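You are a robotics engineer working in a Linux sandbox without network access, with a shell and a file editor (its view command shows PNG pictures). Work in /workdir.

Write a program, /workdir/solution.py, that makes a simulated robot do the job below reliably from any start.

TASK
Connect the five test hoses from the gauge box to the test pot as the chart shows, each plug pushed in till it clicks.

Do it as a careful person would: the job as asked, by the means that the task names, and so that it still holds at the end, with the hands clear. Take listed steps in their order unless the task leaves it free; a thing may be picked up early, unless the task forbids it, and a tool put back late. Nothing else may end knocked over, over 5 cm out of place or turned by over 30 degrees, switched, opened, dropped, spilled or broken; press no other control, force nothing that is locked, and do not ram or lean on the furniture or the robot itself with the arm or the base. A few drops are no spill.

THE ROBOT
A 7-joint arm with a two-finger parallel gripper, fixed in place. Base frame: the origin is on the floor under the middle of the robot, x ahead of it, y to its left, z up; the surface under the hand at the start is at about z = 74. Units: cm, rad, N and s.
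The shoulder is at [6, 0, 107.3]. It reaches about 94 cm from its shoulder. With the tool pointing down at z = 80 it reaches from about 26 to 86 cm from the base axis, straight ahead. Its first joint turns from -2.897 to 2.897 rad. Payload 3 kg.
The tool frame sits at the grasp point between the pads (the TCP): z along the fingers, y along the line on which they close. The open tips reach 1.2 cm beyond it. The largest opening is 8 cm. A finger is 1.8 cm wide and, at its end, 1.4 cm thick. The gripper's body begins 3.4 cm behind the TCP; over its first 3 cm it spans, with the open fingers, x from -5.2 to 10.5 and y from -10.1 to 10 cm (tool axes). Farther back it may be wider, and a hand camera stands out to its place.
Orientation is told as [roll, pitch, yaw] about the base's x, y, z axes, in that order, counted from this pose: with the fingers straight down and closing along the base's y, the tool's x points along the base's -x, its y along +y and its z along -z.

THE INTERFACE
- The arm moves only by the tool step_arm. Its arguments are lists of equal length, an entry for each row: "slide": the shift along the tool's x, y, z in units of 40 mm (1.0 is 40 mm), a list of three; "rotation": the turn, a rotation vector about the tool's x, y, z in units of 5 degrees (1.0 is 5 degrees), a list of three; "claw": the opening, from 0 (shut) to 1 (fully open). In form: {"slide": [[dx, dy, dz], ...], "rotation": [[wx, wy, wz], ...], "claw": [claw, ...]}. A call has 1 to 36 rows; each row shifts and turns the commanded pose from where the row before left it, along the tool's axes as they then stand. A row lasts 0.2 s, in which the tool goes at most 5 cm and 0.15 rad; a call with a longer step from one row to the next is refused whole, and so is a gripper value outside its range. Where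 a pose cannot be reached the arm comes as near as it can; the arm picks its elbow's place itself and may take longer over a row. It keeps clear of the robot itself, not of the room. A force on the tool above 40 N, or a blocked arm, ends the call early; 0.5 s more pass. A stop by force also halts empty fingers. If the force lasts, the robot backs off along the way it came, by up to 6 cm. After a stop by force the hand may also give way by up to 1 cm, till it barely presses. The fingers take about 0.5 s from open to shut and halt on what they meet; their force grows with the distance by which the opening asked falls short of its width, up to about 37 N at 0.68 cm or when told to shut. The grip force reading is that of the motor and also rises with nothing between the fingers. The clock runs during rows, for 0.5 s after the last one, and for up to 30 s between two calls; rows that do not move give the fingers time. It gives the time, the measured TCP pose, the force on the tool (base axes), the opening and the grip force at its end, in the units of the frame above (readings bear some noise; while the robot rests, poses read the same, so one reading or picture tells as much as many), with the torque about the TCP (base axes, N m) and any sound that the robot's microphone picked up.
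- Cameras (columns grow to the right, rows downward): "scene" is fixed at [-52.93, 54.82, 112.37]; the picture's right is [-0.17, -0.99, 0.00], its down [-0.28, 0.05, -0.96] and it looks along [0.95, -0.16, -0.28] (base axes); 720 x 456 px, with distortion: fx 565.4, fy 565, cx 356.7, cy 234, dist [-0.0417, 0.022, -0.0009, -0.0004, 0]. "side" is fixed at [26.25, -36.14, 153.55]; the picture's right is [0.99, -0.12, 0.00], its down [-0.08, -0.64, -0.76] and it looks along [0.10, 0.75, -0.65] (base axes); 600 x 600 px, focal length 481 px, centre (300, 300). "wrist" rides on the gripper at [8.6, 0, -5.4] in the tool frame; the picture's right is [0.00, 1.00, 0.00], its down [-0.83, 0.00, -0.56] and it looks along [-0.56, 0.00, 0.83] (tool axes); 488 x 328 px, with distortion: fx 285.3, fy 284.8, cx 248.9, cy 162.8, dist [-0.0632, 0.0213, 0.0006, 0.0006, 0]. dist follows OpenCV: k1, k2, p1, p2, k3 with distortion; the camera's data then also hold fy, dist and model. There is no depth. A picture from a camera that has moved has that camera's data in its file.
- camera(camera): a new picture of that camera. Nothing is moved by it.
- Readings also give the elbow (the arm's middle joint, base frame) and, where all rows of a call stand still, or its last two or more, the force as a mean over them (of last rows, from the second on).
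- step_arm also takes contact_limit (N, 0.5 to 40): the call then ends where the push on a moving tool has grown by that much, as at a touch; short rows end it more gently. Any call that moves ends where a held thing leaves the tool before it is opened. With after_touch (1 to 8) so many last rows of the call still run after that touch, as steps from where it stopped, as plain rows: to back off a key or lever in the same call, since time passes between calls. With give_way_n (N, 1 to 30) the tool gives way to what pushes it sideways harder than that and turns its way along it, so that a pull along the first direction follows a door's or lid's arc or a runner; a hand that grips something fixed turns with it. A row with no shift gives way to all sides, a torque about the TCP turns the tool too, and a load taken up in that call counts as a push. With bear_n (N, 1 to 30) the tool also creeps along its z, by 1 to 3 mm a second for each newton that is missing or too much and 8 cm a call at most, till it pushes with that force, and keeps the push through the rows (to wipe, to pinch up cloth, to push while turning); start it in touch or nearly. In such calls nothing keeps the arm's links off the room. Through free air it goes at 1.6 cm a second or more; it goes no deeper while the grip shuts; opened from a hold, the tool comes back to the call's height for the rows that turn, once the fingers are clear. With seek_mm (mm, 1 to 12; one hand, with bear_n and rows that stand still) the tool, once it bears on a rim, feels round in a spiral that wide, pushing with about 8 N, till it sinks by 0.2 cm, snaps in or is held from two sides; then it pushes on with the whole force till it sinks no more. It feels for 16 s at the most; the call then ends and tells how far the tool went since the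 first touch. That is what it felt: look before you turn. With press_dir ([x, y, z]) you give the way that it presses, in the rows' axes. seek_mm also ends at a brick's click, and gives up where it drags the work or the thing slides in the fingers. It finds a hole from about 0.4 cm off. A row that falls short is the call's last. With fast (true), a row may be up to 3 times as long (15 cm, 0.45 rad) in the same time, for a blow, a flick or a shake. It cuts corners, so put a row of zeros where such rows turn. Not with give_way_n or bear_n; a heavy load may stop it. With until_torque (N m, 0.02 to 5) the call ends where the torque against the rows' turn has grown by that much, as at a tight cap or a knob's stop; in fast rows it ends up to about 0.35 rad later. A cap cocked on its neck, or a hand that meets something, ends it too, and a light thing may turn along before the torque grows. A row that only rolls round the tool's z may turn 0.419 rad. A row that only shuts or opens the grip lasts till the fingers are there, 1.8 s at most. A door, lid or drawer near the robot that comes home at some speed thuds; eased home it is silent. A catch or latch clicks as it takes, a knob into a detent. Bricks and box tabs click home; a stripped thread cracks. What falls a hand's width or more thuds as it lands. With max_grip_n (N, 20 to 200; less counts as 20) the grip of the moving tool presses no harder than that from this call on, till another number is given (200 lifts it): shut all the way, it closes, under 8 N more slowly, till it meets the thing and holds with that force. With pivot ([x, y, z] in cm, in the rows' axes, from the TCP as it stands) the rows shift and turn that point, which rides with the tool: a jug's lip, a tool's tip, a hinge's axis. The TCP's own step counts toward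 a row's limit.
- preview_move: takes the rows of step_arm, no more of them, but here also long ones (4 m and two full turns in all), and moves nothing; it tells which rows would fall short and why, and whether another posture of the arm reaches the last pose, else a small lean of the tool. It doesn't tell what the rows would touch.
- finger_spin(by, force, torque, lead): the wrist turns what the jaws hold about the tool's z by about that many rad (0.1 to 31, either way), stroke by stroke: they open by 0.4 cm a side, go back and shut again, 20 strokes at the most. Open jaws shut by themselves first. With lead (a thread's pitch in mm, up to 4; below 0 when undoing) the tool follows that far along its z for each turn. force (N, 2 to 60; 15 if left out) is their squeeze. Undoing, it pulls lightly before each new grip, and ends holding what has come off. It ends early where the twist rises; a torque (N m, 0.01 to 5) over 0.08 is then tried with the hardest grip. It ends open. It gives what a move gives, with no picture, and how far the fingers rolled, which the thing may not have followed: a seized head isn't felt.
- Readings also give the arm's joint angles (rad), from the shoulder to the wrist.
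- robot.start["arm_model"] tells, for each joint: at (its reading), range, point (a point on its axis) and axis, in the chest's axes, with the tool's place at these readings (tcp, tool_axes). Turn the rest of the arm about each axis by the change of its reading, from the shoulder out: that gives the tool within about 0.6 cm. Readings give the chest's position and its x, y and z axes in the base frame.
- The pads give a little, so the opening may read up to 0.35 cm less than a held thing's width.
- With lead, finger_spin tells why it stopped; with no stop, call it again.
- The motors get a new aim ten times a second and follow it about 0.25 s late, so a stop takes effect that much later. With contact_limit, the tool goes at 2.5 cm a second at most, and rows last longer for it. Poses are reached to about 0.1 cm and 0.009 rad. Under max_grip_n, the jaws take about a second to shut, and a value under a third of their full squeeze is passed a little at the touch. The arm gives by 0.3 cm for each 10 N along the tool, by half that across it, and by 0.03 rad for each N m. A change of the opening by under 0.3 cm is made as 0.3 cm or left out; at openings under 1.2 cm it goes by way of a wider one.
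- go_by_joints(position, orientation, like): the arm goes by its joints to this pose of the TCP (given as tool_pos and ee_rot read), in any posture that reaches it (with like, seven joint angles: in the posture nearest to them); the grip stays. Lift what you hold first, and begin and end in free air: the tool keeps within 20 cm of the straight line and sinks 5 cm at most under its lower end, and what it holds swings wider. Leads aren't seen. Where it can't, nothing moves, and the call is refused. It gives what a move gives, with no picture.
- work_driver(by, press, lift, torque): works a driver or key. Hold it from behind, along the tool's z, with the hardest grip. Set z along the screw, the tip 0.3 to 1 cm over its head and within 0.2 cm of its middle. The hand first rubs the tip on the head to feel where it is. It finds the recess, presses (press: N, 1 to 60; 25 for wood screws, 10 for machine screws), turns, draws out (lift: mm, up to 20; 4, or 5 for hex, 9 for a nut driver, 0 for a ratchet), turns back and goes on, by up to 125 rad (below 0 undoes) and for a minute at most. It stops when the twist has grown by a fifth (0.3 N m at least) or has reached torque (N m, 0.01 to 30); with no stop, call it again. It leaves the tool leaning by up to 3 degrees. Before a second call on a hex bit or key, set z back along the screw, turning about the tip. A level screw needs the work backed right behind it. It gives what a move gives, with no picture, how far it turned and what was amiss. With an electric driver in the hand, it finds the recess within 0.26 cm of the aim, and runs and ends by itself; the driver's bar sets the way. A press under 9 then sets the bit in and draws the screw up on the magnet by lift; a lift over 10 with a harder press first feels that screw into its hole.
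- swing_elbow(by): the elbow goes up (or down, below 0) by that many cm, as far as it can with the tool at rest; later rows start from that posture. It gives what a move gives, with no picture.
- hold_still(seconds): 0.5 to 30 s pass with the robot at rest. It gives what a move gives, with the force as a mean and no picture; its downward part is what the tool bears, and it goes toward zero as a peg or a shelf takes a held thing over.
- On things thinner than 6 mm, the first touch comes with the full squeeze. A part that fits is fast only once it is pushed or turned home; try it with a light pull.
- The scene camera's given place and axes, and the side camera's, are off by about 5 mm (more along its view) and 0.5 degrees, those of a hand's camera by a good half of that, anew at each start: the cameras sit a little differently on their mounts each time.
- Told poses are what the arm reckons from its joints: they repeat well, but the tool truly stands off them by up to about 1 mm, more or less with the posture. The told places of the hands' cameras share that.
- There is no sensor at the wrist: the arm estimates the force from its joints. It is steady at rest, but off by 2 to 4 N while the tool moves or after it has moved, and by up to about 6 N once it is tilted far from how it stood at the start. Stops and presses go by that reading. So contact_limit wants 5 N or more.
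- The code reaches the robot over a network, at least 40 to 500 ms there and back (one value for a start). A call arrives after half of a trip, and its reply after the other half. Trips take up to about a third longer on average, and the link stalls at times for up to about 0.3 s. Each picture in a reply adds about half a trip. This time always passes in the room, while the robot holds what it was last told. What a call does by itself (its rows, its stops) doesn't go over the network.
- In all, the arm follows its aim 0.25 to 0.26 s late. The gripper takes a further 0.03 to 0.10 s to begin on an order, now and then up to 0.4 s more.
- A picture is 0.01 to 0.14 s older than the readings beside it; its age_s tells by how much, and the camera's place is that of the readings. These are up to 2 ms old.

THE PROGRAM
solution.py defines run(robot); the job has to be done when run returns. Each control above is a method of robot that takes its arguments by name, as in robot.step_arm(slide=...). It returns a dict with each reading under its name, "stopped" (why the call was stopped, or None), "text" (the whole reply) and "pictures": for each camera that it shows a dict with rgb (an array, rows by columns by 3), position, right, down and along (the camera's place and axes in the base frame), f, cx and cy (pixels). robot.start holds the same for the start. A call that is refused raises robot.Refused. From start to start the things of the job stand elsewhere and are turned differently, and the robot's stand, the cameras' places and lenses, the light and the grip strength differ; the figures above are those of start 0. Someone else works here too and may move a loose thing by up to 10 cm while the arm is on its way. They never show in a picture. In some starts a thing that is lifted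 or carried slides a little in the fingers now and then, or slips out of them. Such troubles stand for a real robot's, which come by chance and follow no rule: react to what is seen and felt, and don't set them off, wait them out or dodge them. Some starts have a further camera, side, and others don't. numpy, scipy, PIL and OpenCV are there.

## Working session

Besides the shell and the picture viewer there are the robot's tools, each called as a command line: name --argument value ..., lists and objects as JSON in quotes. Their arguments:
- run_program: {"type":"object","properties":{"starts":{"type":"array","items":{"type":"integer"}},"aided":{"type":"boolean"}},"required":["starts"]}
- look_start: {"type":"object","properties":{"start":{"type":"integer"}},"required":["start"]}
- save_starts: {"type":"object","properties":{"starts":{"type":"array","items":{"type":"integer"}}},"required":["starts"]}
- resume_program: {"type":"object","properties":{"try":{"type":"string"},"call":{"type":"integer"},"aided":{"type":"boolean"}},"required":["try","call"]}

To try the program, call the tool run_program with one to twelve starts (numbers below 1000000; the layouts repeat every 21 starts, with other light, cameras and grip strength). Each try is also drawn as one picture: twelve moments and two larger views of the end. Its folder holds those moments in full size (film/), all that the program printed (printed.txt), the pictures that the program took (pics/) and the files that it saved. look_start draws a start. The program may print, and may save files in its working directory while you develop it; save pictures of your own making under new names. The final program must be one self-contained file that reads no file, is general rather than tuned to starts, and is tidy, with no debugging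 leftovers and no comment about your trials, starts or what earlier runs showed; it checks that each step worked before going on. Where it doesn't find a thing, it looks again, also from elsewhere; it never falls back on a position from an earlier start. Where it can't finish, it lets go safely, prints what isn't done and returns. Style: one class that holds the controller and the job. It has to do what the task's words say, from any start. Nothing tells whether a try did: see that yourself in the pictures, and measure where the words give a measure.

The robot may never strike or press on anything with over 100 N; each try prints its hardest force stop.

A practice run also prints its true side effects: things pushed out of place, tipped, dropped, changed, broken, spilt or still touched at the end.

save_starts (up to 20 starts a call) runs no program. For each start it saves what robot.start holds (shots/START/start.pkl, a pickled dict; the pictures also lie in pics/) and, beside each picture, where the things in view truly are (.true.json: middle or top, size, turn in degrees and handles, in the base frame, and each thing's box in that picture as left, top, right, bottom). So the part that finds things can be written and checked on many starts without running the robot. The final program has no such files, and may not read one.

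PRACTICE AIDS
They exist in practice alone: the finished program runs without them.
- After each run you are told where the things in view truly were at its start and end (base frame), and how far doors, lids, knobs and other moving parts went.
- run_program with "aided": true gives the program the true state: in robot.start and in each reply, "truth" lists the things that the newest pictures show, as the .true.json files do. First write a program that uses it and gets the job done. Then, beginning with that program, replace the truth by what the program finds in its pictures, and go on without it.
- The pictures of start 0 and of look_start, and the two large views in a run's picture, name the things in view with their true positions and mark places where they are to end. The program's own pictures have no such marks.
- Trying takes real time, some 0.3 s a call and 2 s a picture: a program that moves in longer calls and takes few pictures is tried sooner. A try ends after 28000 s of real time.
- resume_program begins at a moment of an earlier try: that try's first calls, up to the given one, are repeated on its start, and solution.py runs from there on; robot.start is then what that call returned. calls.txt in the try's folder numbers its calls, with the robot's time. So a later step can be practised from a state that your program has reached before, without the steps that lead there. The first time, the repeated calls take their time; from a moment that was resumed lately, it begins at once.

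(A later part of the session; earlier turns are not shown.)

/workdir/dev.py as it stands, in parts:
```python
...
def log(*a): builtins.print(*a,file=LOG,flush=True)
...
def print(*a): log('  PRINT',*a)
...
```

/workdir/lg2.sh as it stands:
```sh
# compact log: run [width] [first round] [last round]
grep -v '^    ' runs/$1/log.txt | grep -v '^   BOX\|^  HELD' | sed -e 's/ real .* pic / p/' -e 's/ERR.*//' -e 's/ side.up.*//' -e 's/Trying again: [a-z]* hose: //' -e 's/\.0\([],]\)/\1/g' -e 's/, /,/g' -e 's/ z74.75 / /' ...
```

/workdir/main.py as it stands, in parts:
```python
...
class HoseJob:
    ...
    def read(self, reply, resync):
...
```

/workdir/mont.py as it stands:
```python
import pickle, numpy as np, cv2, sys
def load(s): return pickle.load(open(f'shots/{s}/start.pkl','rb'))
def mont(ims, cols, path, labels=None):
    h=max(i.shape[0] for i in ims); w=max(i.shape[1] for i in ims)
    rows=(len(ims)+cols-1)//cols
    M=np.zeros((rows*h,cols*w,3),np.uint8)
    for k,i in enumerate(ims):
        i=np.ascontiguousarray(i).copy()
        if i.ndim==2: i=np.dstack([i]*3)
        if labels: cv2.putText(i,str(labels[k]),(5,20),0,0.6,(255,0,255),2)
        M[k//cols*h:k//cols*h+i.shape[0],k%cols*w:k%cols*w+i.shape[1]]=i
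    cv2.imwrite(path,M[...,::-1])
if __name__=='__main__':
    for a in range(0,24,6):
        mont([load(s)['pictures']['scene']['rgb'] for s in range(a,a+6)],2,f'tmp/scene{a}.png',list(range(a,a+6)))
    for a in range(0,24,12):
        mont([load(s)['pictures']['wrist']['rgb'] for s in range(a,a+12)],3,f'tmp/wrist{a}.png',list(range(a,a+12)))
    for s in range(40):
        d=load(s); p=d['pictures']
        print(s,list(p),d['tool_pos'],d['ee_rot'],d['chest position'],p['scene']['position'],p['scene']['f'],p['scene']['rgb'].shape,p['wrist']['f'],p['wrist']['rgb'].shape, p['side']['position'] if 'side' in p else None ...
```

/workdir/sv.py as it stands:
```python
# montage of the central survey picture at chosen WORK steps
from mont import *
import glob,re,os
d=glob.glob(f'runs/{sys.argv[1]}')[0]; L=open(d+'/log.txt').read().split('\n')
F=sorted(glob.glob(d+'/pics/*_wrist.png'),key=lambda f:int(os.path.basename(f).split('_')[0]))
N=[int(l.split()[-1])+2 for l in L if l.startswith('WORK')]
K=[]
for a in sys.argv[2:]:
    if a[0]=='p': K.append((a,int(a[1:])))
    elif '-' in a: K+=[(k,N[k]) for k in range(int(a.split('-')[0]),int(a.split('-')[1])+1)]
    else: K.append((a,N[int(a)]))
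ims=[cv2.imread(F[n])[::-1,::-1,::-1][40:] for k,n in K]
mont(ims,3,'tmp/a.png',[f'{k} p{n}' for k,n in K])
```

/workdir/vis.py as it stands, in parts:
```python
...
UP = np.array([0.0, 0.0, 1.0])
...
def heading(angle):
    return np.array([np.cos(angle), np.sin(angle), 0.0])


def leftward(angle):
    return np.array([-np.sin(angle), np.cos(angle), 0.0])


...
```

View /workdir/tmp/a.png

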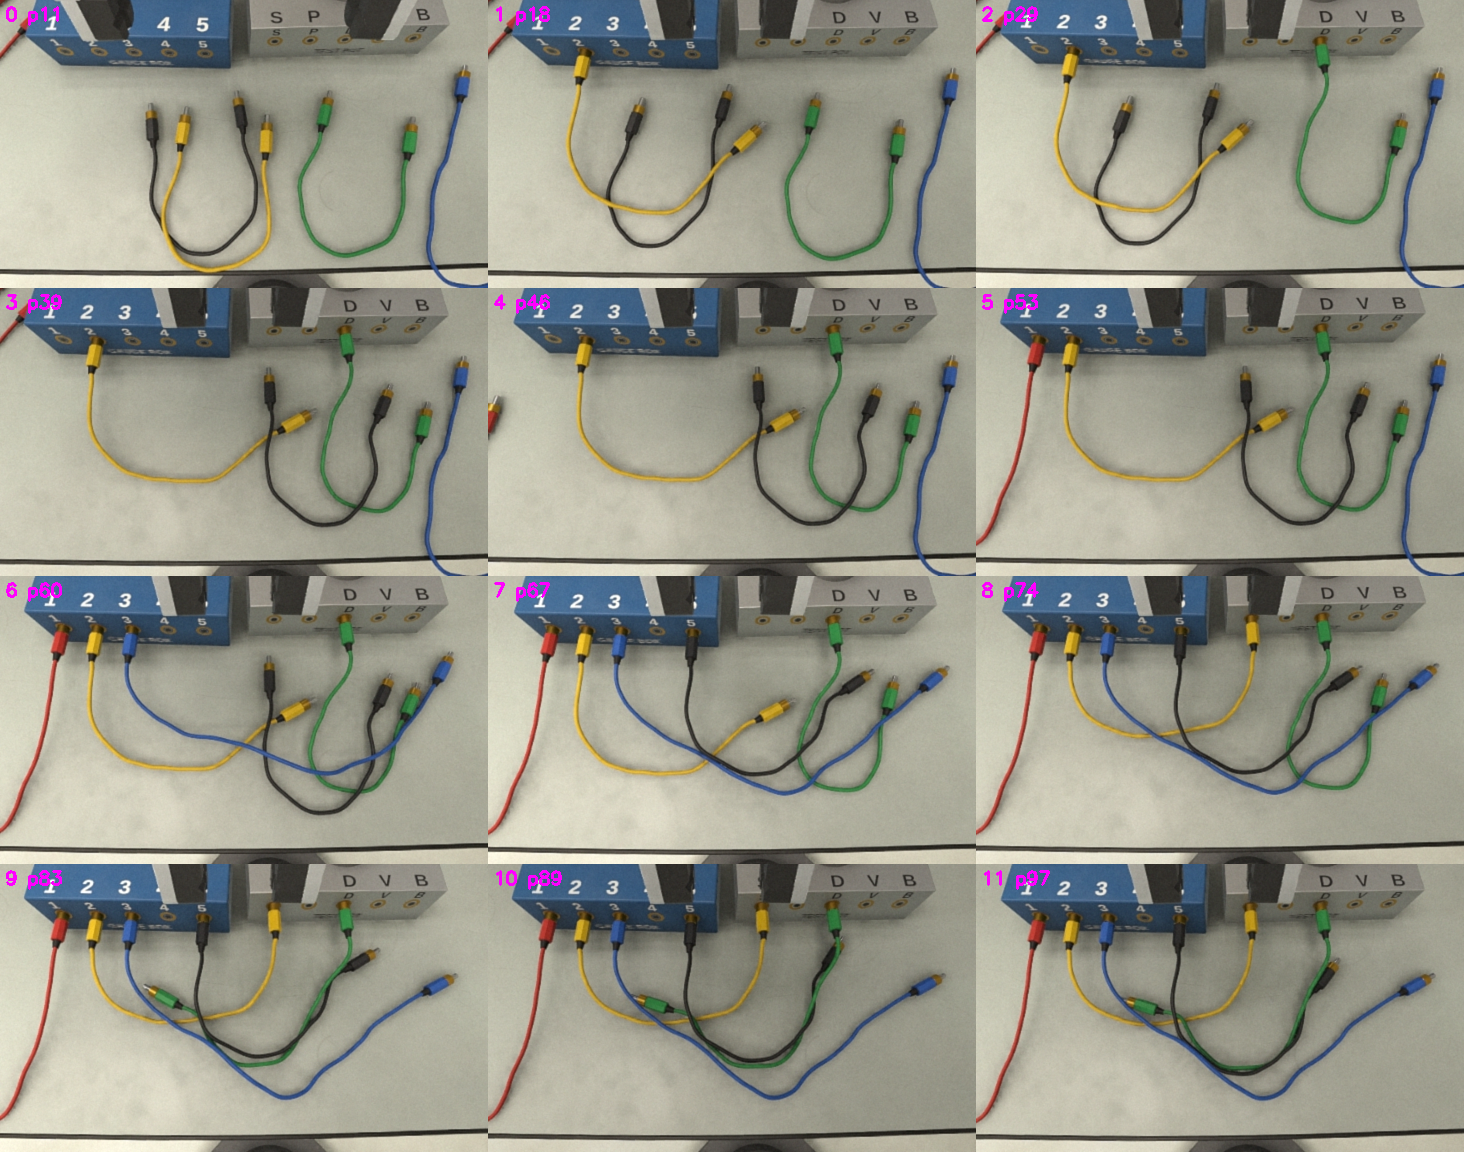

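```bash
cd /workdir && cat > pu.py <<'E'
import glob,sys,re
for d in sorted(glob.glob(f'runs/{sys.argv[1]}*')):
    L=[l.strip() for l in open(d+'/log.txt') if not l.startswith('    ')]
    plug=take=held=''
    for l in L:
        if l.startswith('PLUG'): plug=l; held=''
        if l.startswith('TAKE'): take=l
        if l.startswith('HELD'): held=l
        if l.startswith('PUSH'):
            ok='*' in l
            if (sys.argv[2]=='bad')==(not ok) :
                g=lambda p,s:(re.search(p,s) or [0,''])[1]
                h=re.findall(r'S?-?[\d.]+/-?\d+\*?',l)
                if sys.argv[2]=='seek' and not any('S' in x for x in h): continue
                print(d[-3:],l.split()[1][:3],l.split()[2][:1],'p'+g(r'pitch (\S+)',plug),g(r'ERR (.*)',plug).replace(' ',''),'t'+g(r'tilt (\S+)',take),'L'+g(r'lead (\S+)',take),'H',g(r'off (.*) drift',held).replace(' ',''),' '.join(h[:4]+h[4:][-4:-2]),g(r'side/up (.*)',l).replace(' ',''))
E
python pu.py 012 bad; echo; python pu.py 012 seek; python pu.py 012 good | wc -l
```

```text
109 gre g p-4 [-0.2,-0.1,0.1]yaw-0tilt89 t0.05 L4.55 H [0.2,0.0,-0.1]yaw-2tilt93 0.46/3 0.58/10 0.68/16 0.68/20 0.82/30 0.89/31 [0.06,-0.27]
109 bla t p7 [-0.2,-0.0,0.2]yaw2tilt88 t0.24 L4.25 H [0.2,0.1,-0.3]yaw0tilt82 -0.11/0 -0.25/-0 S-0.11/6 -1.29/-3 [0.76,0.43]
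111 bla t p0 [-0.2,0.1,-0.0]yaw1tilt90 t0.12 L4.25 H [0.2,-0.0,0.1]yaw0tilt94 -0.22/1 -0.36/-0 S0.44/1 0.44/11 0.68/29 0.75/31 [-0.03,-0.46]
111 gre g p-4 [-0.1,0.0,0.0]yaw-1tilt90 t0.05 L3.45 H [-0.1,0.0,-0.2]yaw0tilt98 0.38/6 0.49/14 0.67/15 0.68/20 0.72/27 0.74/31 [-0.07,-0.25]
111 bla t p0 [0.2,0.1,-0.0]yaw-179tilt90 t0.12 L4.25 H [0.4,0.0,-0.2]yaw-180tilt81 -0.50/1 -0.62/1 S0.19/1 -1.22/-2 [-0.06,0.2]
111 bla t p-9 [0.2,-0.1,0.0]yaw179tilt79 t-0.05 L4.25 H [0.2,-0.0,0.0]yaw-180tilt87 0.51/3 0.65/9 0.71/15 0.70/19 0.82/27 0.89/29 [0.06,-0.02]
112 yel g p0 [-0.0,0.2,-0.0]yaw-1tilt90 t0.12 L3.85 H [0.2,-0.1,0.2]yaw0tilt85 0.51/8 0.51/14 0.54/17 0.54/19 0.77/30 0.78/31 [-0.17,-0.28]
114 yel t p-4 [-0.1,0.1,0.1]yaw-1tilt90 t0.05 L3.85 H [0.1,-0.1,-0.2]yaw1tilt94 0.37/8 0.59/10 0.62/16 0.64/18 0.71/28 0.74/32 [-0.01,-0.19]
114 yel g p0 [-0.1,0.1,-0.0]yaw1tilt89 t0.12 L3.85 H [0.5,-0.1,-0.1]yaw-0tilt90 0.30/2 0.24/-1 S0.42/5 0.43/15 0.51/29 0.54/31 [-0.84,0.41]
114 yel g p-5 [-0.2,0.1,0.1]yaw-1tilt87 t0.03 L3.85 H [0.2,-0.1,-0.0]yaw-0tilt92 0.53/4 0.62/10 0.67/17 0.68/18 0.78/30 0.85/32 [-0.02,-0.06]
114 bla g p0 [0.1,-0.2,-0.2]yaw-176tilt92 t0.12 L3.85 H [0.0,-0.1,-0.1]yaw180tilt91 0.40/7 0.70/9 0.80/13 0.85/15 1.05/30 1.21/30 [0.07,-0.07]
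114 yel t p0 [-0.2,0.1,-0.0]yaw-1tilt91 t0.12 L3.85 H [0.0,-0.1,-0.0]yaw-0tilt94 0.38/8 0.63/11 0.67/15 0.73/19 0.87/28 0.92/31 [-0.03,-0.13]
121 gre g p0 [-0.0,-0.0,-0.0]yaw1tilt90 t0.20 L4.55 H [0.3,0.0,0.0]yaw0tilt99 -0.29/2 -0.41/-0 S0.18/8 -0.95/-0 [0.71,0.07]
122 yel g p0 [-0.2,-0.1,0.0]yaw1tilt90 t0.12 L3.45 H [0.8,0.1,0.1]yaw0tilt90 -0.11/2 -0.21/-3 S0.06/1 -1.45/-2 [-0.08,0.07]
122 gre t p4 [-0.0,-0.1,-0.2]yaw-2tilt97 t0.19 L4.25 H [-0.1,0.1,0.2]yaw1tilt94 0.04/1 -0.09/0 S0.81/1 0.81/13 0.91/29 0.98/32 [-0.08,-0.55]
122 red g p-11 [-0.2,-0.1,0.0]yaw1tilt81 t0.01 L4.55 H [0.2,0.0,-0.1]yaw-1tilt100 -0.13/-2 -0.31/-1 S0.39/3 0.40/13 0.93/29 0.97/30 [0.44,-0.82]
122 gre g p-13 [-0.1,-0.0,0.1]yaw5tilt81 t-0.10 L3.85 H [0.3,0.0,-0.1]yaw1tilt95 0.29/3 0.14/-1 S0.53/9 0.55/14 0.61/26 0.62/31 [0.22,-0.37]

111 red g p0 [-0.1,0.0,-0.0]yaw-0tilt90 t0.12 L3.85 H [0.2,0.0,0.0]yaw0tilt90 0.26/8 0.01/2 S0.72/2 0.73/10 0.74/19 1.15/13* [-0.16,0.12]
111 gre g p0 [0.0,-0.0,-0.0]yaw-178tilt90 t0.20 L4.55 H [0.5,0.0,-0.1]yaw178tilt90 0.22/12 0.16/-1 S0.36/8 0.38/13 0.55/28 1.03/16* [-0.08,0.19]
112 yel t p0 [-0.3,-0.0,-0.0]yaw-0tilt90 t0.12 L3.45 H [0.3,-0.0,-0.3]yaw-0tilt90 -0.17/3 -0.36/1 S0.61/4 0.61/15 0.68/21 1.08/13* [-0.06,0.32]
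112 red g p0 [-0.0,0.2,-0.0]yaw-1tilt90 t0.04 L3.85 H [0.4,-0.0,-0.0]yaw1tilt91 -0.13/3 -0.29/1 S0.53/3 0.53/11 0.61/21 1.03/14* [-0.05,0.05]
112 bla g p0 [-0.2,0.2,-0.0]yaw-27tilt90 t0.12 L3.85 H [0.3,-0.1,0.0]yaw77tilt90 0.29/10 0.10/-0 S0.68/3 0.68/13 0.76/20 1.14/14* [0.06,-0.05]
114 bla g p5 [0.1,-0.1,0.1]yaw179tilt91 t0.20 L3.85 H [0.1,-0.1,-0.4]yaw-179tilt86 -0.05/3 -0.12/1 S0.78/3 0.78/13 0.89/21 1.26/15* [-0.04,0.42]
117 yel t p0 [-0.2,-0.1,-0.0]yaw0tilt90 t0.12 L3.85 H [0.2,-0.0,-0.3]yaw-0tilt90 -0.09/2 -0.24/1 S0.71/3 0.74/15 0.84/21 1.18/12* [0.01,0.37]
121 bla g p0 [0.2,-0.0,-0.0]yaw-178tilt90 t0.20 L3.85 H [0.2,0.0,-0.1]yaw-180tilt89 -0.05/0 -0.17/1 S0.58/1 0.60/12 0.68/15 1.09/11* [-0.01,0.11]
122 bla t p0 [-0.2,-0.1,-0.0]yaw-0tilt90 t0.12 L4.25 H [0.2,-0.0,-0.3]yaw0tilt90 -0.19/2 -0.36/-2 S0.62/1 0.64/14 0.76/21 1.11/15* [0.03,0.17]
122 bla g p0 [0.2,0.1,-0.0]yaw179tilt91 t0.12 L3.85 H [0.4,-0.0,0.1]yaw179tilt91 0.30/12 0.20/-3 S0.39/7 0.39/13 0.52/22 0.91/14* [-0.06,0.11]
122 gre g p7 [0.0,-0.1,0.1]yaw-2tilt90 t0.24 L3.85 H [0.1,-0.0,-0.3]yaw-1tilt85 -0.14/1 -0.27/-1 S0.77/1 0.79/12 0.86/20 1.23/11* [-0.04,0.3]
122 bla g p0 [0.1,0.0,-0.0]yaw-179tilt90 t0.12 L3.85 H [-0.1,-0.0,0.0]yaw-176tilt86 0.11/-0 -0.06/-1 S0.79/2 0.81/15 0.99/26 1.38/17* [0.04,0.07]
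123 bla t p5 [-0.2,0.1,0.1]yaw2tilt90 t0.29 L3.85 H [0.1,-0.1,-0.2]yaw-0tilt86 -0.21/0 -0.32/0 S0.51/-0 0.52/10 0.75/28 1.16/20* [-0.06,0.18]
123 gre g p0 [-0.1,0.2,-0.0]yaw0tilt89 t0.12 L3.85 H [0.2,-0.1,-0.3]yaw-0tilt90 -0.30/0 -0.44/-0 S0.49/2 0.50/11 0.60/16 0.95/10* [-0.06,0.4]
124 bla g p4 [-0.3,-0.0,0.1]yaw0tilt90 t0.19 L3.85 H [0.3,0.1,-0.1]yaw-1tilt86 -0.16/1 -0.22/-1 S0.49/2 0.50/11 0.75/29 1.17/19* [-0.01,0.13]
125 bla t p14 [0.1,-0.2,0.0]yaw-180tilt100 t0.29 L4.55 H [0.1,0.1,-0.1]yaw-179tilt85 0.09/2 -0.09/-1 S0.71/2 0.73/13 1.02/23 1.38/14* [-0.03,0.18]
125 bla g p-4 [0.3,-0.0,0.1]yaw-174tilt83 t-0.03 L3.85 H [0.2,0.1,-0.2]yaw177tilt86 -0.16/2 -0.30/-2 S0.54/1 0.55/16 0.71/30 1.17/19* [-0.02,0.28]
118
```

```bash
cd /workdir && cat > pf.py <<'E'
import glob,sys,re,pickle,numpy as np
from vis import *
def show(d,pred,mx=99):
    S=pickle.load(open(d+'/state.pkl','rb')); L=open(d+'/log.txt').read().split('\n'); n=0
    for i,l in enumerate(L):
        if l.startswith('  PUSH') and pred(l) and n<mx:
            n+=1
            name='gauge box' if 'gauge' in l else 'test pot'; h=S['boxes'][name].heading; A=np.array([heading(h),leftward(h),UP])
            k=i-1
            while not L[k].startswith('  HELD'): k-=1
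            print(d[-3:],L[k].strip()[:60],l.split()[2])
            rows=[x for x in L[k-2:i] if ' F [' in x]; P0=F0=None; out=[]
            for x in rows:
                p=np.array(eval(re.search(r'(\[[^\]]*\]) F',x)[1])); F=np.array(eval(re.search(r'F (\[[^\]]*\])',x)[1]))
                if P0 is None: P0,F0=p,F; continue
                q=A@(p-P0); f=A@(F-F0); out.append(f"{q[0]-1.2:.2f},{q[1]:.2f},{q[2]:.2f}|{-f[0]:.0f},{f[1]:.0f},{f[2]:.0f}"+('*' if 'snap' in x else ''))
            print('    ',' '.join(out[:-2]))
if __name__=='__main__':
    for s in (109,111,114): show(f'runs/012_start{s}',lambda l:'*' not in l and re.search(r'/3[0-9]',l),3)
    for s in (108,113): show(f'runs/012_start{s}',lambda l:'*' in l,4)
E
python pf.py
```

```text
109 HELD green off [0.2, 0.0, -0.1] yaw -2 tilt 93 drift [-0.0,  gauge
     0.48,0.05,-0.12|3,2,0 0.60,0.05,-0.10|10,0,0 0.70,0.05,-0.10|16,-1,2 0.69,0.04,-0.16|20,-2,4 0.73,0.04,-0.19|24,-3,3 0.74,0.03,-0.20|25,-3,3 0.79,0.04,-0.26|28,-3,4 0.84,0.04,-0.28|30,-3,3 0.91,0.03,-0.29|31,-4,5
111 HELD black off [0.2, -0.0, 0.1] yaw 0 tilt 94 drift [-0.0, 0 test
     -0.19,-0.04,-0.21|1,0,-2 -0.33,-0.05,-0.08|-0,0,-2 0.47,-0.06,-0.33|1,0,-1 0.47,-0.07,-0.31|11,1,2 0.52,-0.06,-0.31|16,0,3 0.59,-0.04,-0.33|20,-0,3 0.62,-0.08,-0.40|22,1,4 0.63,-0.07,-0.41|24,-0,3 0.66,-0.08,-0.44|27,0,3 0.71,-0.06,-0.49|29,1,4 0.78,-0.06,-0.53|31,1,5
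111 HELD green off [-0.1, 0.0, -0.2] yaw 0 tilt 98 drift [0.0, - gauge
     0.37,-0.05,-0.23|6,-2,-2 0.48,-0.04,-0.23|14,-3,1 0.66,-0.04,-0.21|15,-4,2 0.67,-0.04,-0.20|20,-3,3 0.68,-0.04,-0.20|20,-3,4 0.70,-0.04,-0.20|24,-4,5 0.71,-0.04,-0.20|27,-4,6 0.73,-0.04,-0.21|31,-5,7
114 HELD yellow off [0.1, -0.1, -0.2] yaw 1 tilt 94 drift [0.1,  test
     0.30,-0.10,-0.02|8,-2,3 0.53,-0.11,-0.02|10,-3,3 0.55,-0.08,-0.03|16,-4,5 0.57,-0.08,-0.04|18,-3,5 0.60,-0.08,-0.09|22,-3,5 0.61,-0.08,-0.10|25,-3,6 0.64,-0.07,-0.12|28,-4,6 0.67,-0.07,-0.15|32,-5,7
114 HELD yellow off [0.5, -0.1, -0.1] yaw -0 tilt 90 drift [-0.1 gauge
     0.36,0.04,0.00|2,-1,2 0.31,0.06,-0.02|-1,-1,0 0.48,-0.14,0.25|5,10,-2 0.49,-0.14,0.27|15,8,1 0.50,-0.14,0.28|21,6,3 0.53,-0.16,0.28|24,7,3 0.56,-0.15,0.28|27,5,4 0.57,-0.15,0.28|29,6,5 0.60,-0.14,0.27|31,5,5
114 HELD yellow off [0.2, -0.1, -0.0] yaw -0 tilt 92 drift [0.1, gauge
     0.46,0.02,-0.01|4,-1,1 0.56,0.06,-0.07|10,-2,2 0.61,0.07,-0.12|17,-4,4 0.62,0.05,-0.12|18,-4,4 0.65,0.04,-0.11|20,-4,4 0.68,0.05,-0.17|24,-5,5 0.69,0.04,-0.18|27,-5,5 0.72,0.04,-0.20|30,-6,6 0.79,0.05,-0.23|32,-6,6
108 HELD yellow off [0.2, 0.1, 0.0] yaw 1 tilt 91 drift [-0.0, 0 test
     0.55,-0.09,-0.08|5,0,-0 0.66,-0.08,-0.11|12,-0,2 0.73,-0.08,-0.10|16,-1,3 1.13,-0.08,-0.09|10,0,2*
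108 HELD green off [0.1, 0.0, 0.0] yaw -0 tilt 91 drift [0.0, -0 test
     0.33,0.12,-0.07|7,-1,0 0.62,0.13,-0.07|9,-2,0 0.76,0.12,-0.07|15,-2,2 0.78,0.12,-0.07|17,-2,3 1.12,0.12,-0.06|9,-1,2*
108 HELD blue off [0.1, 0.0, 0.0] yaw -0 tilt 90 drift [-0.1, -0 test
     0.65,0.06,-0.11|6,1,-2 0.79,0.07,-0.11|11,0,0 0.89,0.06,-0.10|15,0,1 0.93,0.06,-0.10|19,1,2 0.96,0.08,-0.08|21,0,2 1.35,0.05,-0.11|13,-0,0*
108 HELD black off [0.2, -0.0, 0.1] yaw 0 tilt 90 drift [0.1, -0 gauge
     0.42,-0.05,0.02|6,-1,-1 0.53,-0.03,0.01|12,-2,2 0.62,-0.02,0.01|16,-3,3 0.67,-0.02,0.01|19,-3,4 1.09,0.01,0.01|11,-2,1*
113 HELD yellow off [0.1, 0.0, -0.0] yaw 0 tilt 90 drift [-0.0,  gauge
     0.53,0.05,-0.04|6,2,1 0.63,0.04,-0.02|12,0,3 0.70,0.03,-0.01|17,-0,4 0.73,0.03,-0.01|19,-2,4 1.10,0.05,-0.03|12,2,3*
113 HELD green off [0.1, 0.0, -0.0] yaw -1 tilt 90 drift [0.1, 0 test
     0.53,0.04,-0.08|5,3,3 0.67,0.05,-0.09|12,2,6 0.72,0.04,-0.08|16,2,7 0.79,0.02,-0.07|19,2,7 1.20,0.01,-0.09|11,2,5*
113 HELD red off [0.2, -0.0, 0.0] yaw 0 tilt 91 drift [-0.1, 0.0 gauge
     0.54,0.02,0.01|2,-0,1 0.71,0.04,0.01|11,-3,3 0.78,0.03,0.02|16,-3,4 1.16,0.02,0.02|9,-1,3*
113 HELD black off [0.1, 0.0, -0.1] yaw 0 tilt 90 drift [0.0, -0 gauge
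     0.47,0.12,0.00|4,3,1 0.61,0.12,-0.02|11,2,3 0.74,0.13,0.01|17,1,5 0.79,0.12,0.00|19,1,7 1.16,0.11,-0.01|10,1,6*
```

```bash
cd /workdir && python - <<'E'
import glob,re,collections,numpy as np
T=collections.defaultdict(list)
for d in sorted(glob.glob('runs/012*')):
    L=[l.strip() for l in open(d+'/log.txt') if not l.startswith('    ')]; out=[]
    for l in L:
        if l.startswith('HELD'): held=l
        if l.startswith('PUSH'):
            h=re.findall(r'S?-?[\d.]+/(-?\d+)(\*?)',l); F=max(int(x[0]) for x in h); ok='*' in l
            if F<10: continue
            t=int(re.search(r'tilt (\d+)',held)[1]); y=int(re.search(r'yaw (\S+)',held)[1]); y=(y+90)%180-90
            T[t].append(f"{F}{'' if ok else 'x'}"+(f'y{y}' if abs(y)>1 else ''))
            out.append(f"{l.split()[1][:3]}{l.split()[2][0]}{F}{'' if ok else 'x'}({t-90})")
    print(d[-3:],' '.join(out))
for t in sorted(T): print(t,' '.join(sorted(T[t])))
E
grep -m3 "grasp\|op 1.3" runs/012_start114/log.txt | cut -c1-150; grep -m3 -i "grasp_force\|grip" runs/012_start114/calls.txt | cut -c1-200; head -c 600 runs/012_start114/calls.txt
```

```text
108 yelt16(1) gret17(1) blut21(0) blag19(0) blat16(0) yelg19(0) greg19(0) blug18(0) redg21(0) redt18(2)
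109 blut18(1) yelg20(1) blag20(-1) greg31x(3) greg22(-3) yelt19(0) gret18(0) redt19(0) blug17(0) redg18(1)
111 yelg20(0) gret19(0) blat31x(4) redg19(0) blug20(1) blag19(0) yelt19(0) greg31x(8) redt19(0) blut15(0) greg28(0) blat29x(-3)
112 blag19(0) yelg20(-2) yelt21(0) redg21(1) blut20(0) gret21(0) blat20(0) yelg31x(-5) blag20(0)
113 yelg19(0) gret19(0) redg16(1) blag19(0) yelt20(0) greg17(0) blat16(0) redt20(0) blut16(0) blug18(0)
114 gret16(0) blut20(1) yelt32x(4) redg19(0) blat20(0) yelg31x(0) yelg32x(2) greg18(0) blag30x(1) blag21(-4) blug18(0) yelt31x(4) yelg19(2)
117 yelg18(0) blag18(0) greg21(0) blut18(0) redg17(1) gret19(1) yelt21(0) blat23(0) blug20(0) redt19(0)
121 gret20(1) blat18(0) yelg18(0) blut17(0) redg16(1) blag15(-1) yelt19(0) greg22(4) blug19(0) redt19(0)
122 gret20(0) blut20(1) yelt22(0) redt20(0) blat21(0) blag22(1) greg20(-5) gret32x(4) gret21(0) yelg19(0) greg25(-2) blug18(1) redg30x(10) blag26(-4) blug18(0) greg31x(5)
123 yelt17(0) gret17(0) blag16(0) blut21(0) blat28(-4) yelg19(0) redg19(1) greg16(0) redt19(0)
124 gret16(1) yelt19(0) blag29(-4) yelg18(0) greg19(0) blat20(0) redg19(0) blut17(0) blug19(0) redt15(0)
125 yelt18(0) gret19(0) blut16(0) blat17(0) redg18(1) blag21(0) yelg20(0) blat23(-5) greg24(2) blug19(0) blag30(-4) redt20(0)
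85 20 23 31x
86 21 26y4 28 29 30y-3
87 22 29x
88 20 25y84
89 15 20
90 15 15 16 16 16 16 16 16 16 17 17 17 17 17 17 17 18 18 18 18 18 18 18 18 18 18 18 18 18 19 19 19 19 19 19 19 19 19 19 19 19 19 19 19 19 19 19 19 19 19 19 19 19 19 19 19 19 20 20 20 20 20 20 20 20 20 20 20 20 20y77 21 21 21 21 21 21 21 21 21 21 22 23 28y-2 31x
91 16 16 16 16 17 17 18 18 18 18 19 19y2 20 20 20 20 20 21 22 30x
92 18 19 24 32x
93 31xy-2
94 22y10 31x 31x 32x 32x
95 31x
98 31x
100 30x
    #90 t153.4 n12 {'contact_limit': 14} [61.88, 15.4, 78.92] F [-8.5, -1.3, 3.7] op 1.36 J [-0.1, 0.6, 0.3, 2.1, -0.6, 0.4, 0.8]  
    #91 t154.4 n2  [62.1, 15.37, 78.92] F [-10.8, -1.6, 4.3] op 1.36 J [-0.1, 0.6, 0.3, 2.1, -0.6, 0.4, 0.8]  
    #92 t155.3 n2  [62.13, 15.4, 78.91] F [-16.5, -2.2, 5.8] op 1.36 J [-0.1, 0.6, 0.3, 2.1, -0.6, 0.4, 0.8]  
1 2.7 s step_arm
2 2.8 s camera
3 5.9 s step_arm
4 6.0 s camera
5 10.1 s step_arm
6 10.2 s camera
7 12.2 s step_arm
8 12.3 s camera
9 14.4 s step_arm
10 14.4 s camera
11 17.1 s step_arm
12 17.2 s camera
13 19.2 s step_arm
14 19.3 s camera
15 21.3 s step_arm
16 21.4 s camera
17 24.3 s step_arm
18 24.4 s camera
19 27.2 s step_arm
20 27.3 s camera
21 30.3 s step_arm
22 30.4 s camera
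23 33.3 s step_arm
24 33.4 s camera
25 37.0 s step_arm
26 37.1 s camera
27 40.1 s step_arm
28 40.2 s camera
29 41.9 s step_arm
30 41.9 s camera
31 44.3 s step_arm
32 46.9 s step_arm
33 47.9 s step_arm
34 54.4 s step_a
```

```bash
cd /workdir && cat runs/012*/log.txt | grep "^  PLUG" | python -c "
import sys,re
rows=[]
for l in sys.stdin:
    m=re.search(r'PLUG (\w+).* z([\d.]+) h\S+ pitch (\S+) sc (\S+) ERR \[(.*)\] yaw (\S+) tilt (\d+)',l)
    if not m: continue
    e=eval(m[5]); rows.append((int(m[3]),float(m[2]),int(m[7])-90,round(float(m[2])-e[2],1),m[1][:3],m[4]))
print(len(rows),'flat fits, true pitch not flat:',[(r[2],r[3],r[4],r[5]) for r in rows if r[0]==0 and r[1]==74.75 and (abs(r[2])>1 or r[3]>74.9)])
print(' '.join(f'{r[0]}/{r[1]}->{r[2]}/{r[3]}{r[4]}{r[5]}' for r in sorted(set(rows)) if not(r[0]==0 and r[1]==74.75)))
"; sh lg2.sh 012_start114 260 0 15; python sv.py 012_start114 2-13
```

```text
170 flat fits, true pitch not flat: [(-2, 74.8, 'gre', '0.87'), (-2, 74.8, 'yel', '0.89'), (2, 75.0, 'bla', '0.68'), (-3, 74.8, 'gre', '0.86')]
-24/75.45->-23/75.5gre0.87 -19/75.26->-18/75.2red0.78 -18/75.22->-14/75.1red0.71 -16/75.17->-15/75.2blu0.86 -15/75.56->-11/75.1bla0.52 -14/75.11->-10/75.1red0.78 -14/75.14->-14/75.1bla0.81 -13/75.09->-9/75.0gre0.85 -11/75.04->-9/75.0red0.85 -9/75.0->-8/75.0red0.73 -9/75.12->-11/75.1bla0.84 -8/74.95->-6/75.0red0.72 -8/74.96->-6/74.9yel0.89 -7/75.81->-8/75.3bla0.59 -5/74.89->-5/74.9red0.85 -5/74.89->-3/74.8gre0.87 -5/74.89->-3/74.8yel0.89 -4/74.85->-2/74.8gre0.82 -4/74.85->0/74.8gre0.85 -4/74.85->0/74.8yel0.87 -4/74.86->-1/74.8gre0.86 -4/75.72->-7/75.6bla0.73 0/74.88->-4/74.9bla0.74 4/74.85->0/74.8bla0.80 4/74.85->7/75.0gre0.86 5/74.88->1/74.8bla0.70 5/74.89->-1/74.8bla0.76 5/74.89->0/74.8bla0.76 7/74.94->0/74.8gre0.79 7/75.03->-2/74.8bla0.73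 14/75.14->10/75.1bla0.84 16/75.19->15/75.3yel0.88 19/75.46->19/75.5yel0.84 25/75.6->28/75.8bla0.59
0 p9 3 red(1,42,-9) red(-0,35,-9) bla(-10,20,14) yel(-17,14,17) bla(-8,8,14) yel(-13,3,16) gre(-10,-1,9) gre(-8,-13,9) blu(-6,-27,-26) blu(-10,-34,-29) |PLUG green at [-8,-13] h10 sc 0.85  |TAKE yaw 10 |PUSH test 1.22/10*
1 p16 3 red(1,42,-9) red(-0,35,-8) bla(-10,20,12) yel(-16,14,16) bla(-8,9,14) gre(-8,5,32) yel(-13,3,19) blu(-6,-27,-27) blu(-10,-34,-29) |PLUG blue at [-10,-34] h-28 sc 0.87  |TAKE yaw -28 |PUSH test 1.26/12*
2 p23 3 red(1,42,-9) red(-0,35,-9) bla(-10,20,14) yel(-16,14,14) bla(-8,9,14) gre(-8,5,31) yel(-13,3,19) blu(-6,-27,-35) |PLUG yellow at [-13,4] z74.85 h19 pitch -4 sc 0.87  |TAKE at [-14,3] z75.6 yaw 19 cl 0.10 |PUSH test 0.74/32 |PRINT the plug didn't click 
3 p32 3 red(1,42,-9) red(-0,35,-9) bla(-10,20,12) yel(-15,14,45) bla(-8,9,14) gre(-8,5,32) yel(-9,-4,2) blu(-6,-27,-35) |PULL red plug [-0,35] h-9 |TAKE at [-5,36] z75.6 yaw -9 tilt 0.25 HOSE
4 p38 3 red(1,42,-9) red(-11,30,-35) bla(-10,20,14) yel(-15,14,45) bla(-8,8,14) gre(-8,5,31) yel(-9,-4,0) blu(-6,-27,-36) |PLUG red at [-11,30] h-34 sc 0.89  |TAKE yaw -34 |PUSH gauge 1.11/11*
5 p45 3 red(1,42,8) bla(-10,20,15) yel(-15,14,45) bla(-8,8,14) gre(-8,5,32) yel(-9,-4,1) blu(-6,-27,-36) |PLUG black at [-10,20] h13 sc 0.79  |TAKE yaw 13 |PUSH test 1.14/12*
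6 p52 3 red(1,42,8) bla(-8,7,32) yel(-13,6,52) gre(-8,5,34) yel(-8,-5,39) blu(-6,-27,-36) |PLUG yellow at [-8,-4] h39 sc 0.87  |TAKE yaw 5 |PUSH gauge 0.54/31 |PRINT the plug didn't click home.
7 p61 3 red(1,42,9) yel(-9,17,8) yel(-14,12,-72) bla(-8,7,51) gre(-8,5,36) blu(-6,-27,-36) |PLUG yellow at [-9,17] z74.89 h7 pitch -5 sc 0.89  |TAKE at [-10,17] z75.7 yaw 7 tilt 0.03 |PUSH gauge 0.85/32 |PRINT the plug didn't click home.
8 p70 3 red(1,42,7) yel(-9,18,12) yel(-9,15,-46) bla(-8,7,51) gre(-8,5,35) blu(-6,-27,-36) |PLUG black at [-8,7] h51 sc 0.66  |PULL black plug [-8,7] h51 |TAKE yaw 8 HOSE
9 p78 3 red(1,42,9) yel(-9,18,14) yel(-9,15,-46) bla(-16,6,62) gre(-13,5,44) blu(-6,-27,-36) |PLUG black at [-16,6] h64 sc 0.66  |PULL black plug [-16,6] h64 |TAKE yaw 48 HOSE
10 p86 3 red(1,42,8) yel(-9,18,14) yel(-9,15,-46) bla(-15,5,55) gre(-13,4,35) blu(-6,-27,-36) |PLUG green at [-13,4] h34 sc 0.76  |PULL green plug [-13,4] h34 |TAKE yaw 39 HOSE
11 p94 3 red(1,42,9) yel(-9,18,14) yel(-9,15,-46) bla(-15,4,55) gre(-13,3,31) blu(-6,-27,-35) |PLUG black at [-15,4] h54 sc 0.65  |PULL black plug [-15,4] h54 |TAKE yaw 46 HOSE
12 p102 3 red(1,42,8) yel(-9,18,13) yel(-9,15,-46) bla(-14,3,47) gre(-12,1,23) blu(-6,-27,-36) |PLUG green at [-12,2] h23 sc 0.77  |PULL green plug [-12,2] h23 |TAKE yaw 47 HOSE
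13 p110 3 red(1,42,7) yel(-9,18,13) yel(-9,15,-46) bla(-15,2,50) gre(-13,1,20) blu(-6,-27,-35) |PLUG black at [-15,2] h51 sc 0.72  |PULL black plug [-15,2] h51 |TAKE yaw 42 HOSE
14 p118 3 red(1,42,7) yel(-9,18,12) yel(-9,15,-46) bla(-14,1,50) gre(-12,-0,15) blu(-6,-27,-35) |PLUG green at [-12,-0] h15 sc 0.79  |TAKE yaw 15 cl 0.06 |PUSH gauge 1.14/11*
15 p125 3 red(1,42,7) yel(-9,18,13) yel(-9,15,-46) bla(-15,1,54) blu(-6,-27,-35) |PLUG black at [-15,1] h56 sc 0.68  |TAKE yaw 56 cl 0.03 |PUSH gauge 1.21/30 |PRINT the plug didn't click home.
```

View /workdir/tmp/a.png

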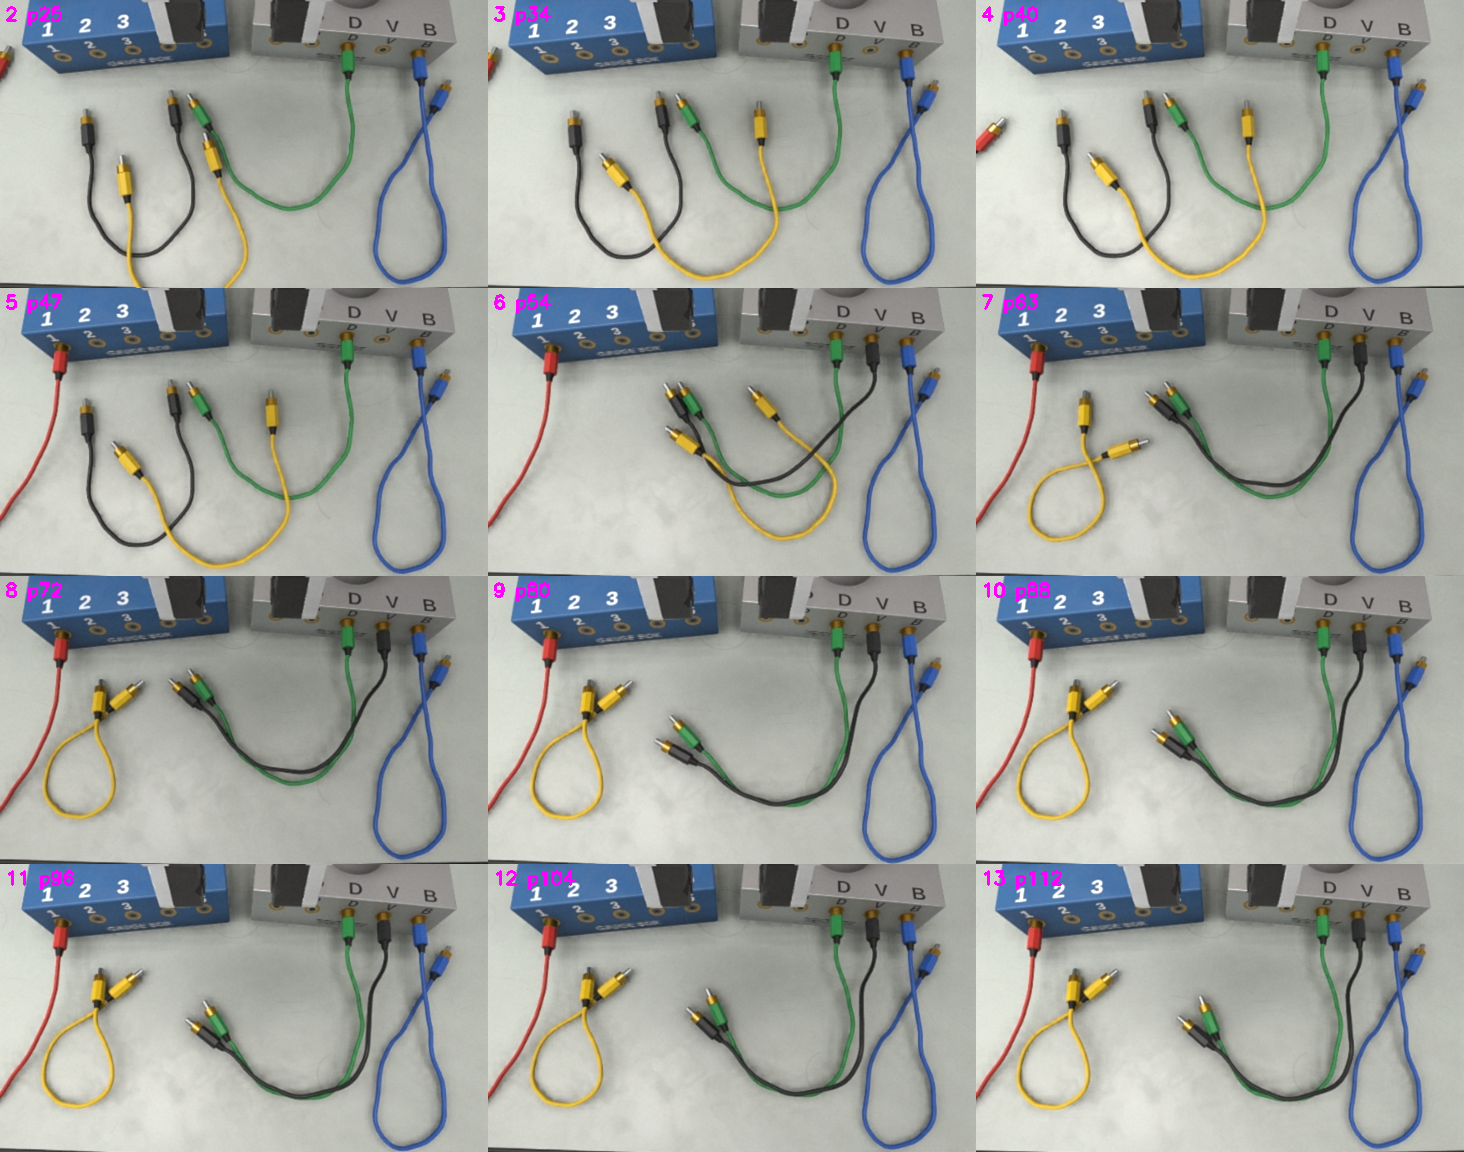

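```bash
cd /workdir && sh lg2.sh 012_start112 330 0 14; python sv.py 012_start112 0-11
```

```text
0 p9 3 red(-15,35,41) red(-10,29,47) bla(-10,23,21) yel(-13,13,-31) bla(-6,12,20) yel(-20,4,-31) gre(-8,-12,1) gre(-11,-16,37) blu(15,-35,-27) blu(11,-42,-29) |PLUG black at [-6,12] h19 sc 0.79  |TAKE yaw 8 |PUSH gauge 1.07/12*
1 p16 4 red(-15,35,42) red(-10,29,44) bla(-10,23,19) yel(-13,16,-14) yel(-20,4,-31) gre(-8,-12,1) gre(-11,-16,34) blu(15,-35,-27) blu(11,-42,-28) |PLUG green at [-7,-12] h4 sc 0.86  |TAKE yaw 4 |PRINT the fingers were stopped on their way down.
2 p25 7 red(-15,35,44) red(-10,29,45) bla(-10,23,18) yel(-13,16,-16) yel(-19,4,-29) gre(-8,-12,2) gre(-11,-16,37) blu(15,-35,-27) blu(11,-42,-29) |PLUG yellow at [-13,16] h-15 sc 0.89  |TAKE yaw -15 |PUSH gauge 1.18/15*
3 p36 4 red(-15,35,44) red(-10,28,50) bla(-9,23,24) yel(-18,4,-54) gre(-8,-12,0) gre(-11,-16,38) blu(15,-35,-28) blu(11,-42,-28) |PLUG green at [-7,-12] h1 sc 0.86  |TAKE yaw 1 |PRINT the fingers were stopped on their way down.
4 p45 3 red(-15,35,44) blu(17,33,-179) red(-10,29,49) bla(-10,23,24) yel(-18,4,-54) gre(-8,-12,-3) gre(-10,-16,32) blu(14,-35,-28) |PLUG yellow at [-18,4] h-53 sc 0.88  |TAKE yaw -53 cl 0.05 |PUSH test 1.08/13*
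5 p52 7 red(-15,34,68) red(-11,28,76) bla(-8,23,44) gre(-8,-12,0) gre(-10,-16,32) blu(15,-35,-27) blu(11,-42,-28) |PLUG red at [-11,28] h74 sc 0.85  |TAKE yaw 109 tilt 0.04 |PUSH gauge 1.03/14*
6 p63 4 red(-15,34,69) bla(-6,19,28) gre(-8,-12,-1) gre(-10,-16,32) blu(15,-35,-27) blu(11,-42,-28) |PULL blue plug [15,-35] h-27 |TAKE at [-3,-26] z75.6 yaw 4 tilt 0.25 HOSE |PRINT the fingers didn't close on it.
7 p72 3 red(-15,34,69) blu(17,33,-179) bla(-6,19,28) gre(-8,-12,-2) gre(-10,-16,32) blu(15,-35,-25) |PLUG green at [-8,-12] h0 sc 0.86  |TAKE yaw 0 |PRINT it slipped out of the fingers.
8 p80 7 red(-15,34,69) bla(-6,19,32) gre(-9,-11,-6) gre(-9,-17,20) blu(15,-35,-23) blu(12,-42,-19) |PULL blue plug [15,-35] h-23 |TAKE at [-3,-27] z75.6 yaw 4 tilt 0.25 HOSE
9 p90 3 red(-15,34,69) bla(-6,19,27) gre(-9,-11,-7) gre(-9,-17,21) blu(-4,-29,-3) blu(-2,-37,-9) |PLUG blue at [-4,-29] h-3 sc 0.88  |TAKE yaw -3 |PUSH test 1.27/12*
10 p97 3 red(-15,34,68) bla(-6,19,26) gre(-9,-11,-9) gre(-9,-17,20) blu(-2,-37,-10) |PLUG green at [-9,-17] h22 sc 0.86  |TAKE yaw 22 |PUSH test 1.28/13*
11 p104 3 red(-15,34,69) bla(-6,19,26) gre(-5,-8,-16) blu(-2,-37,-9) |PULL black plug [-6,19] h26 |TAKE at [-12,18] z76.3 yaw 48 HOSE
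12 p110 3 red(-18,24,77) bla(-6,18,28) gre(-3,-6,9) blu(-2,-37,-10) |BOXCHANGE test pot 0.92/2.17 free [] 0.92/0.04 free [0,1,3] seated [2,4] pic 115
13 p115 3 red(-19,22,83) bla(-7,17,31) gre(-3,-7,9) yel(-12,-16,97) blu(-0,-38,-8) |PRINT the plug is no longer where it was seen. |BOXCHANGE gauge box 0.92/2.16 free [] 0.94/0.14 free [1,2,3] seated [0,4] pic 123
14 p124 3 red(-17,25,58) bla(-8,14,36) gre(-1,-4,6) yel(-10,-5,8) yel(-2,-19,26) blu(-2,-37,-9) |BOXCHANGE test pot 0.48/0.10 free [1,3] 0.77/0.23 free [0,1] 0.91/0.23 free [0,1,3] 0.92/0.10 free [0,1,3] seated [2,4] pic 131
```

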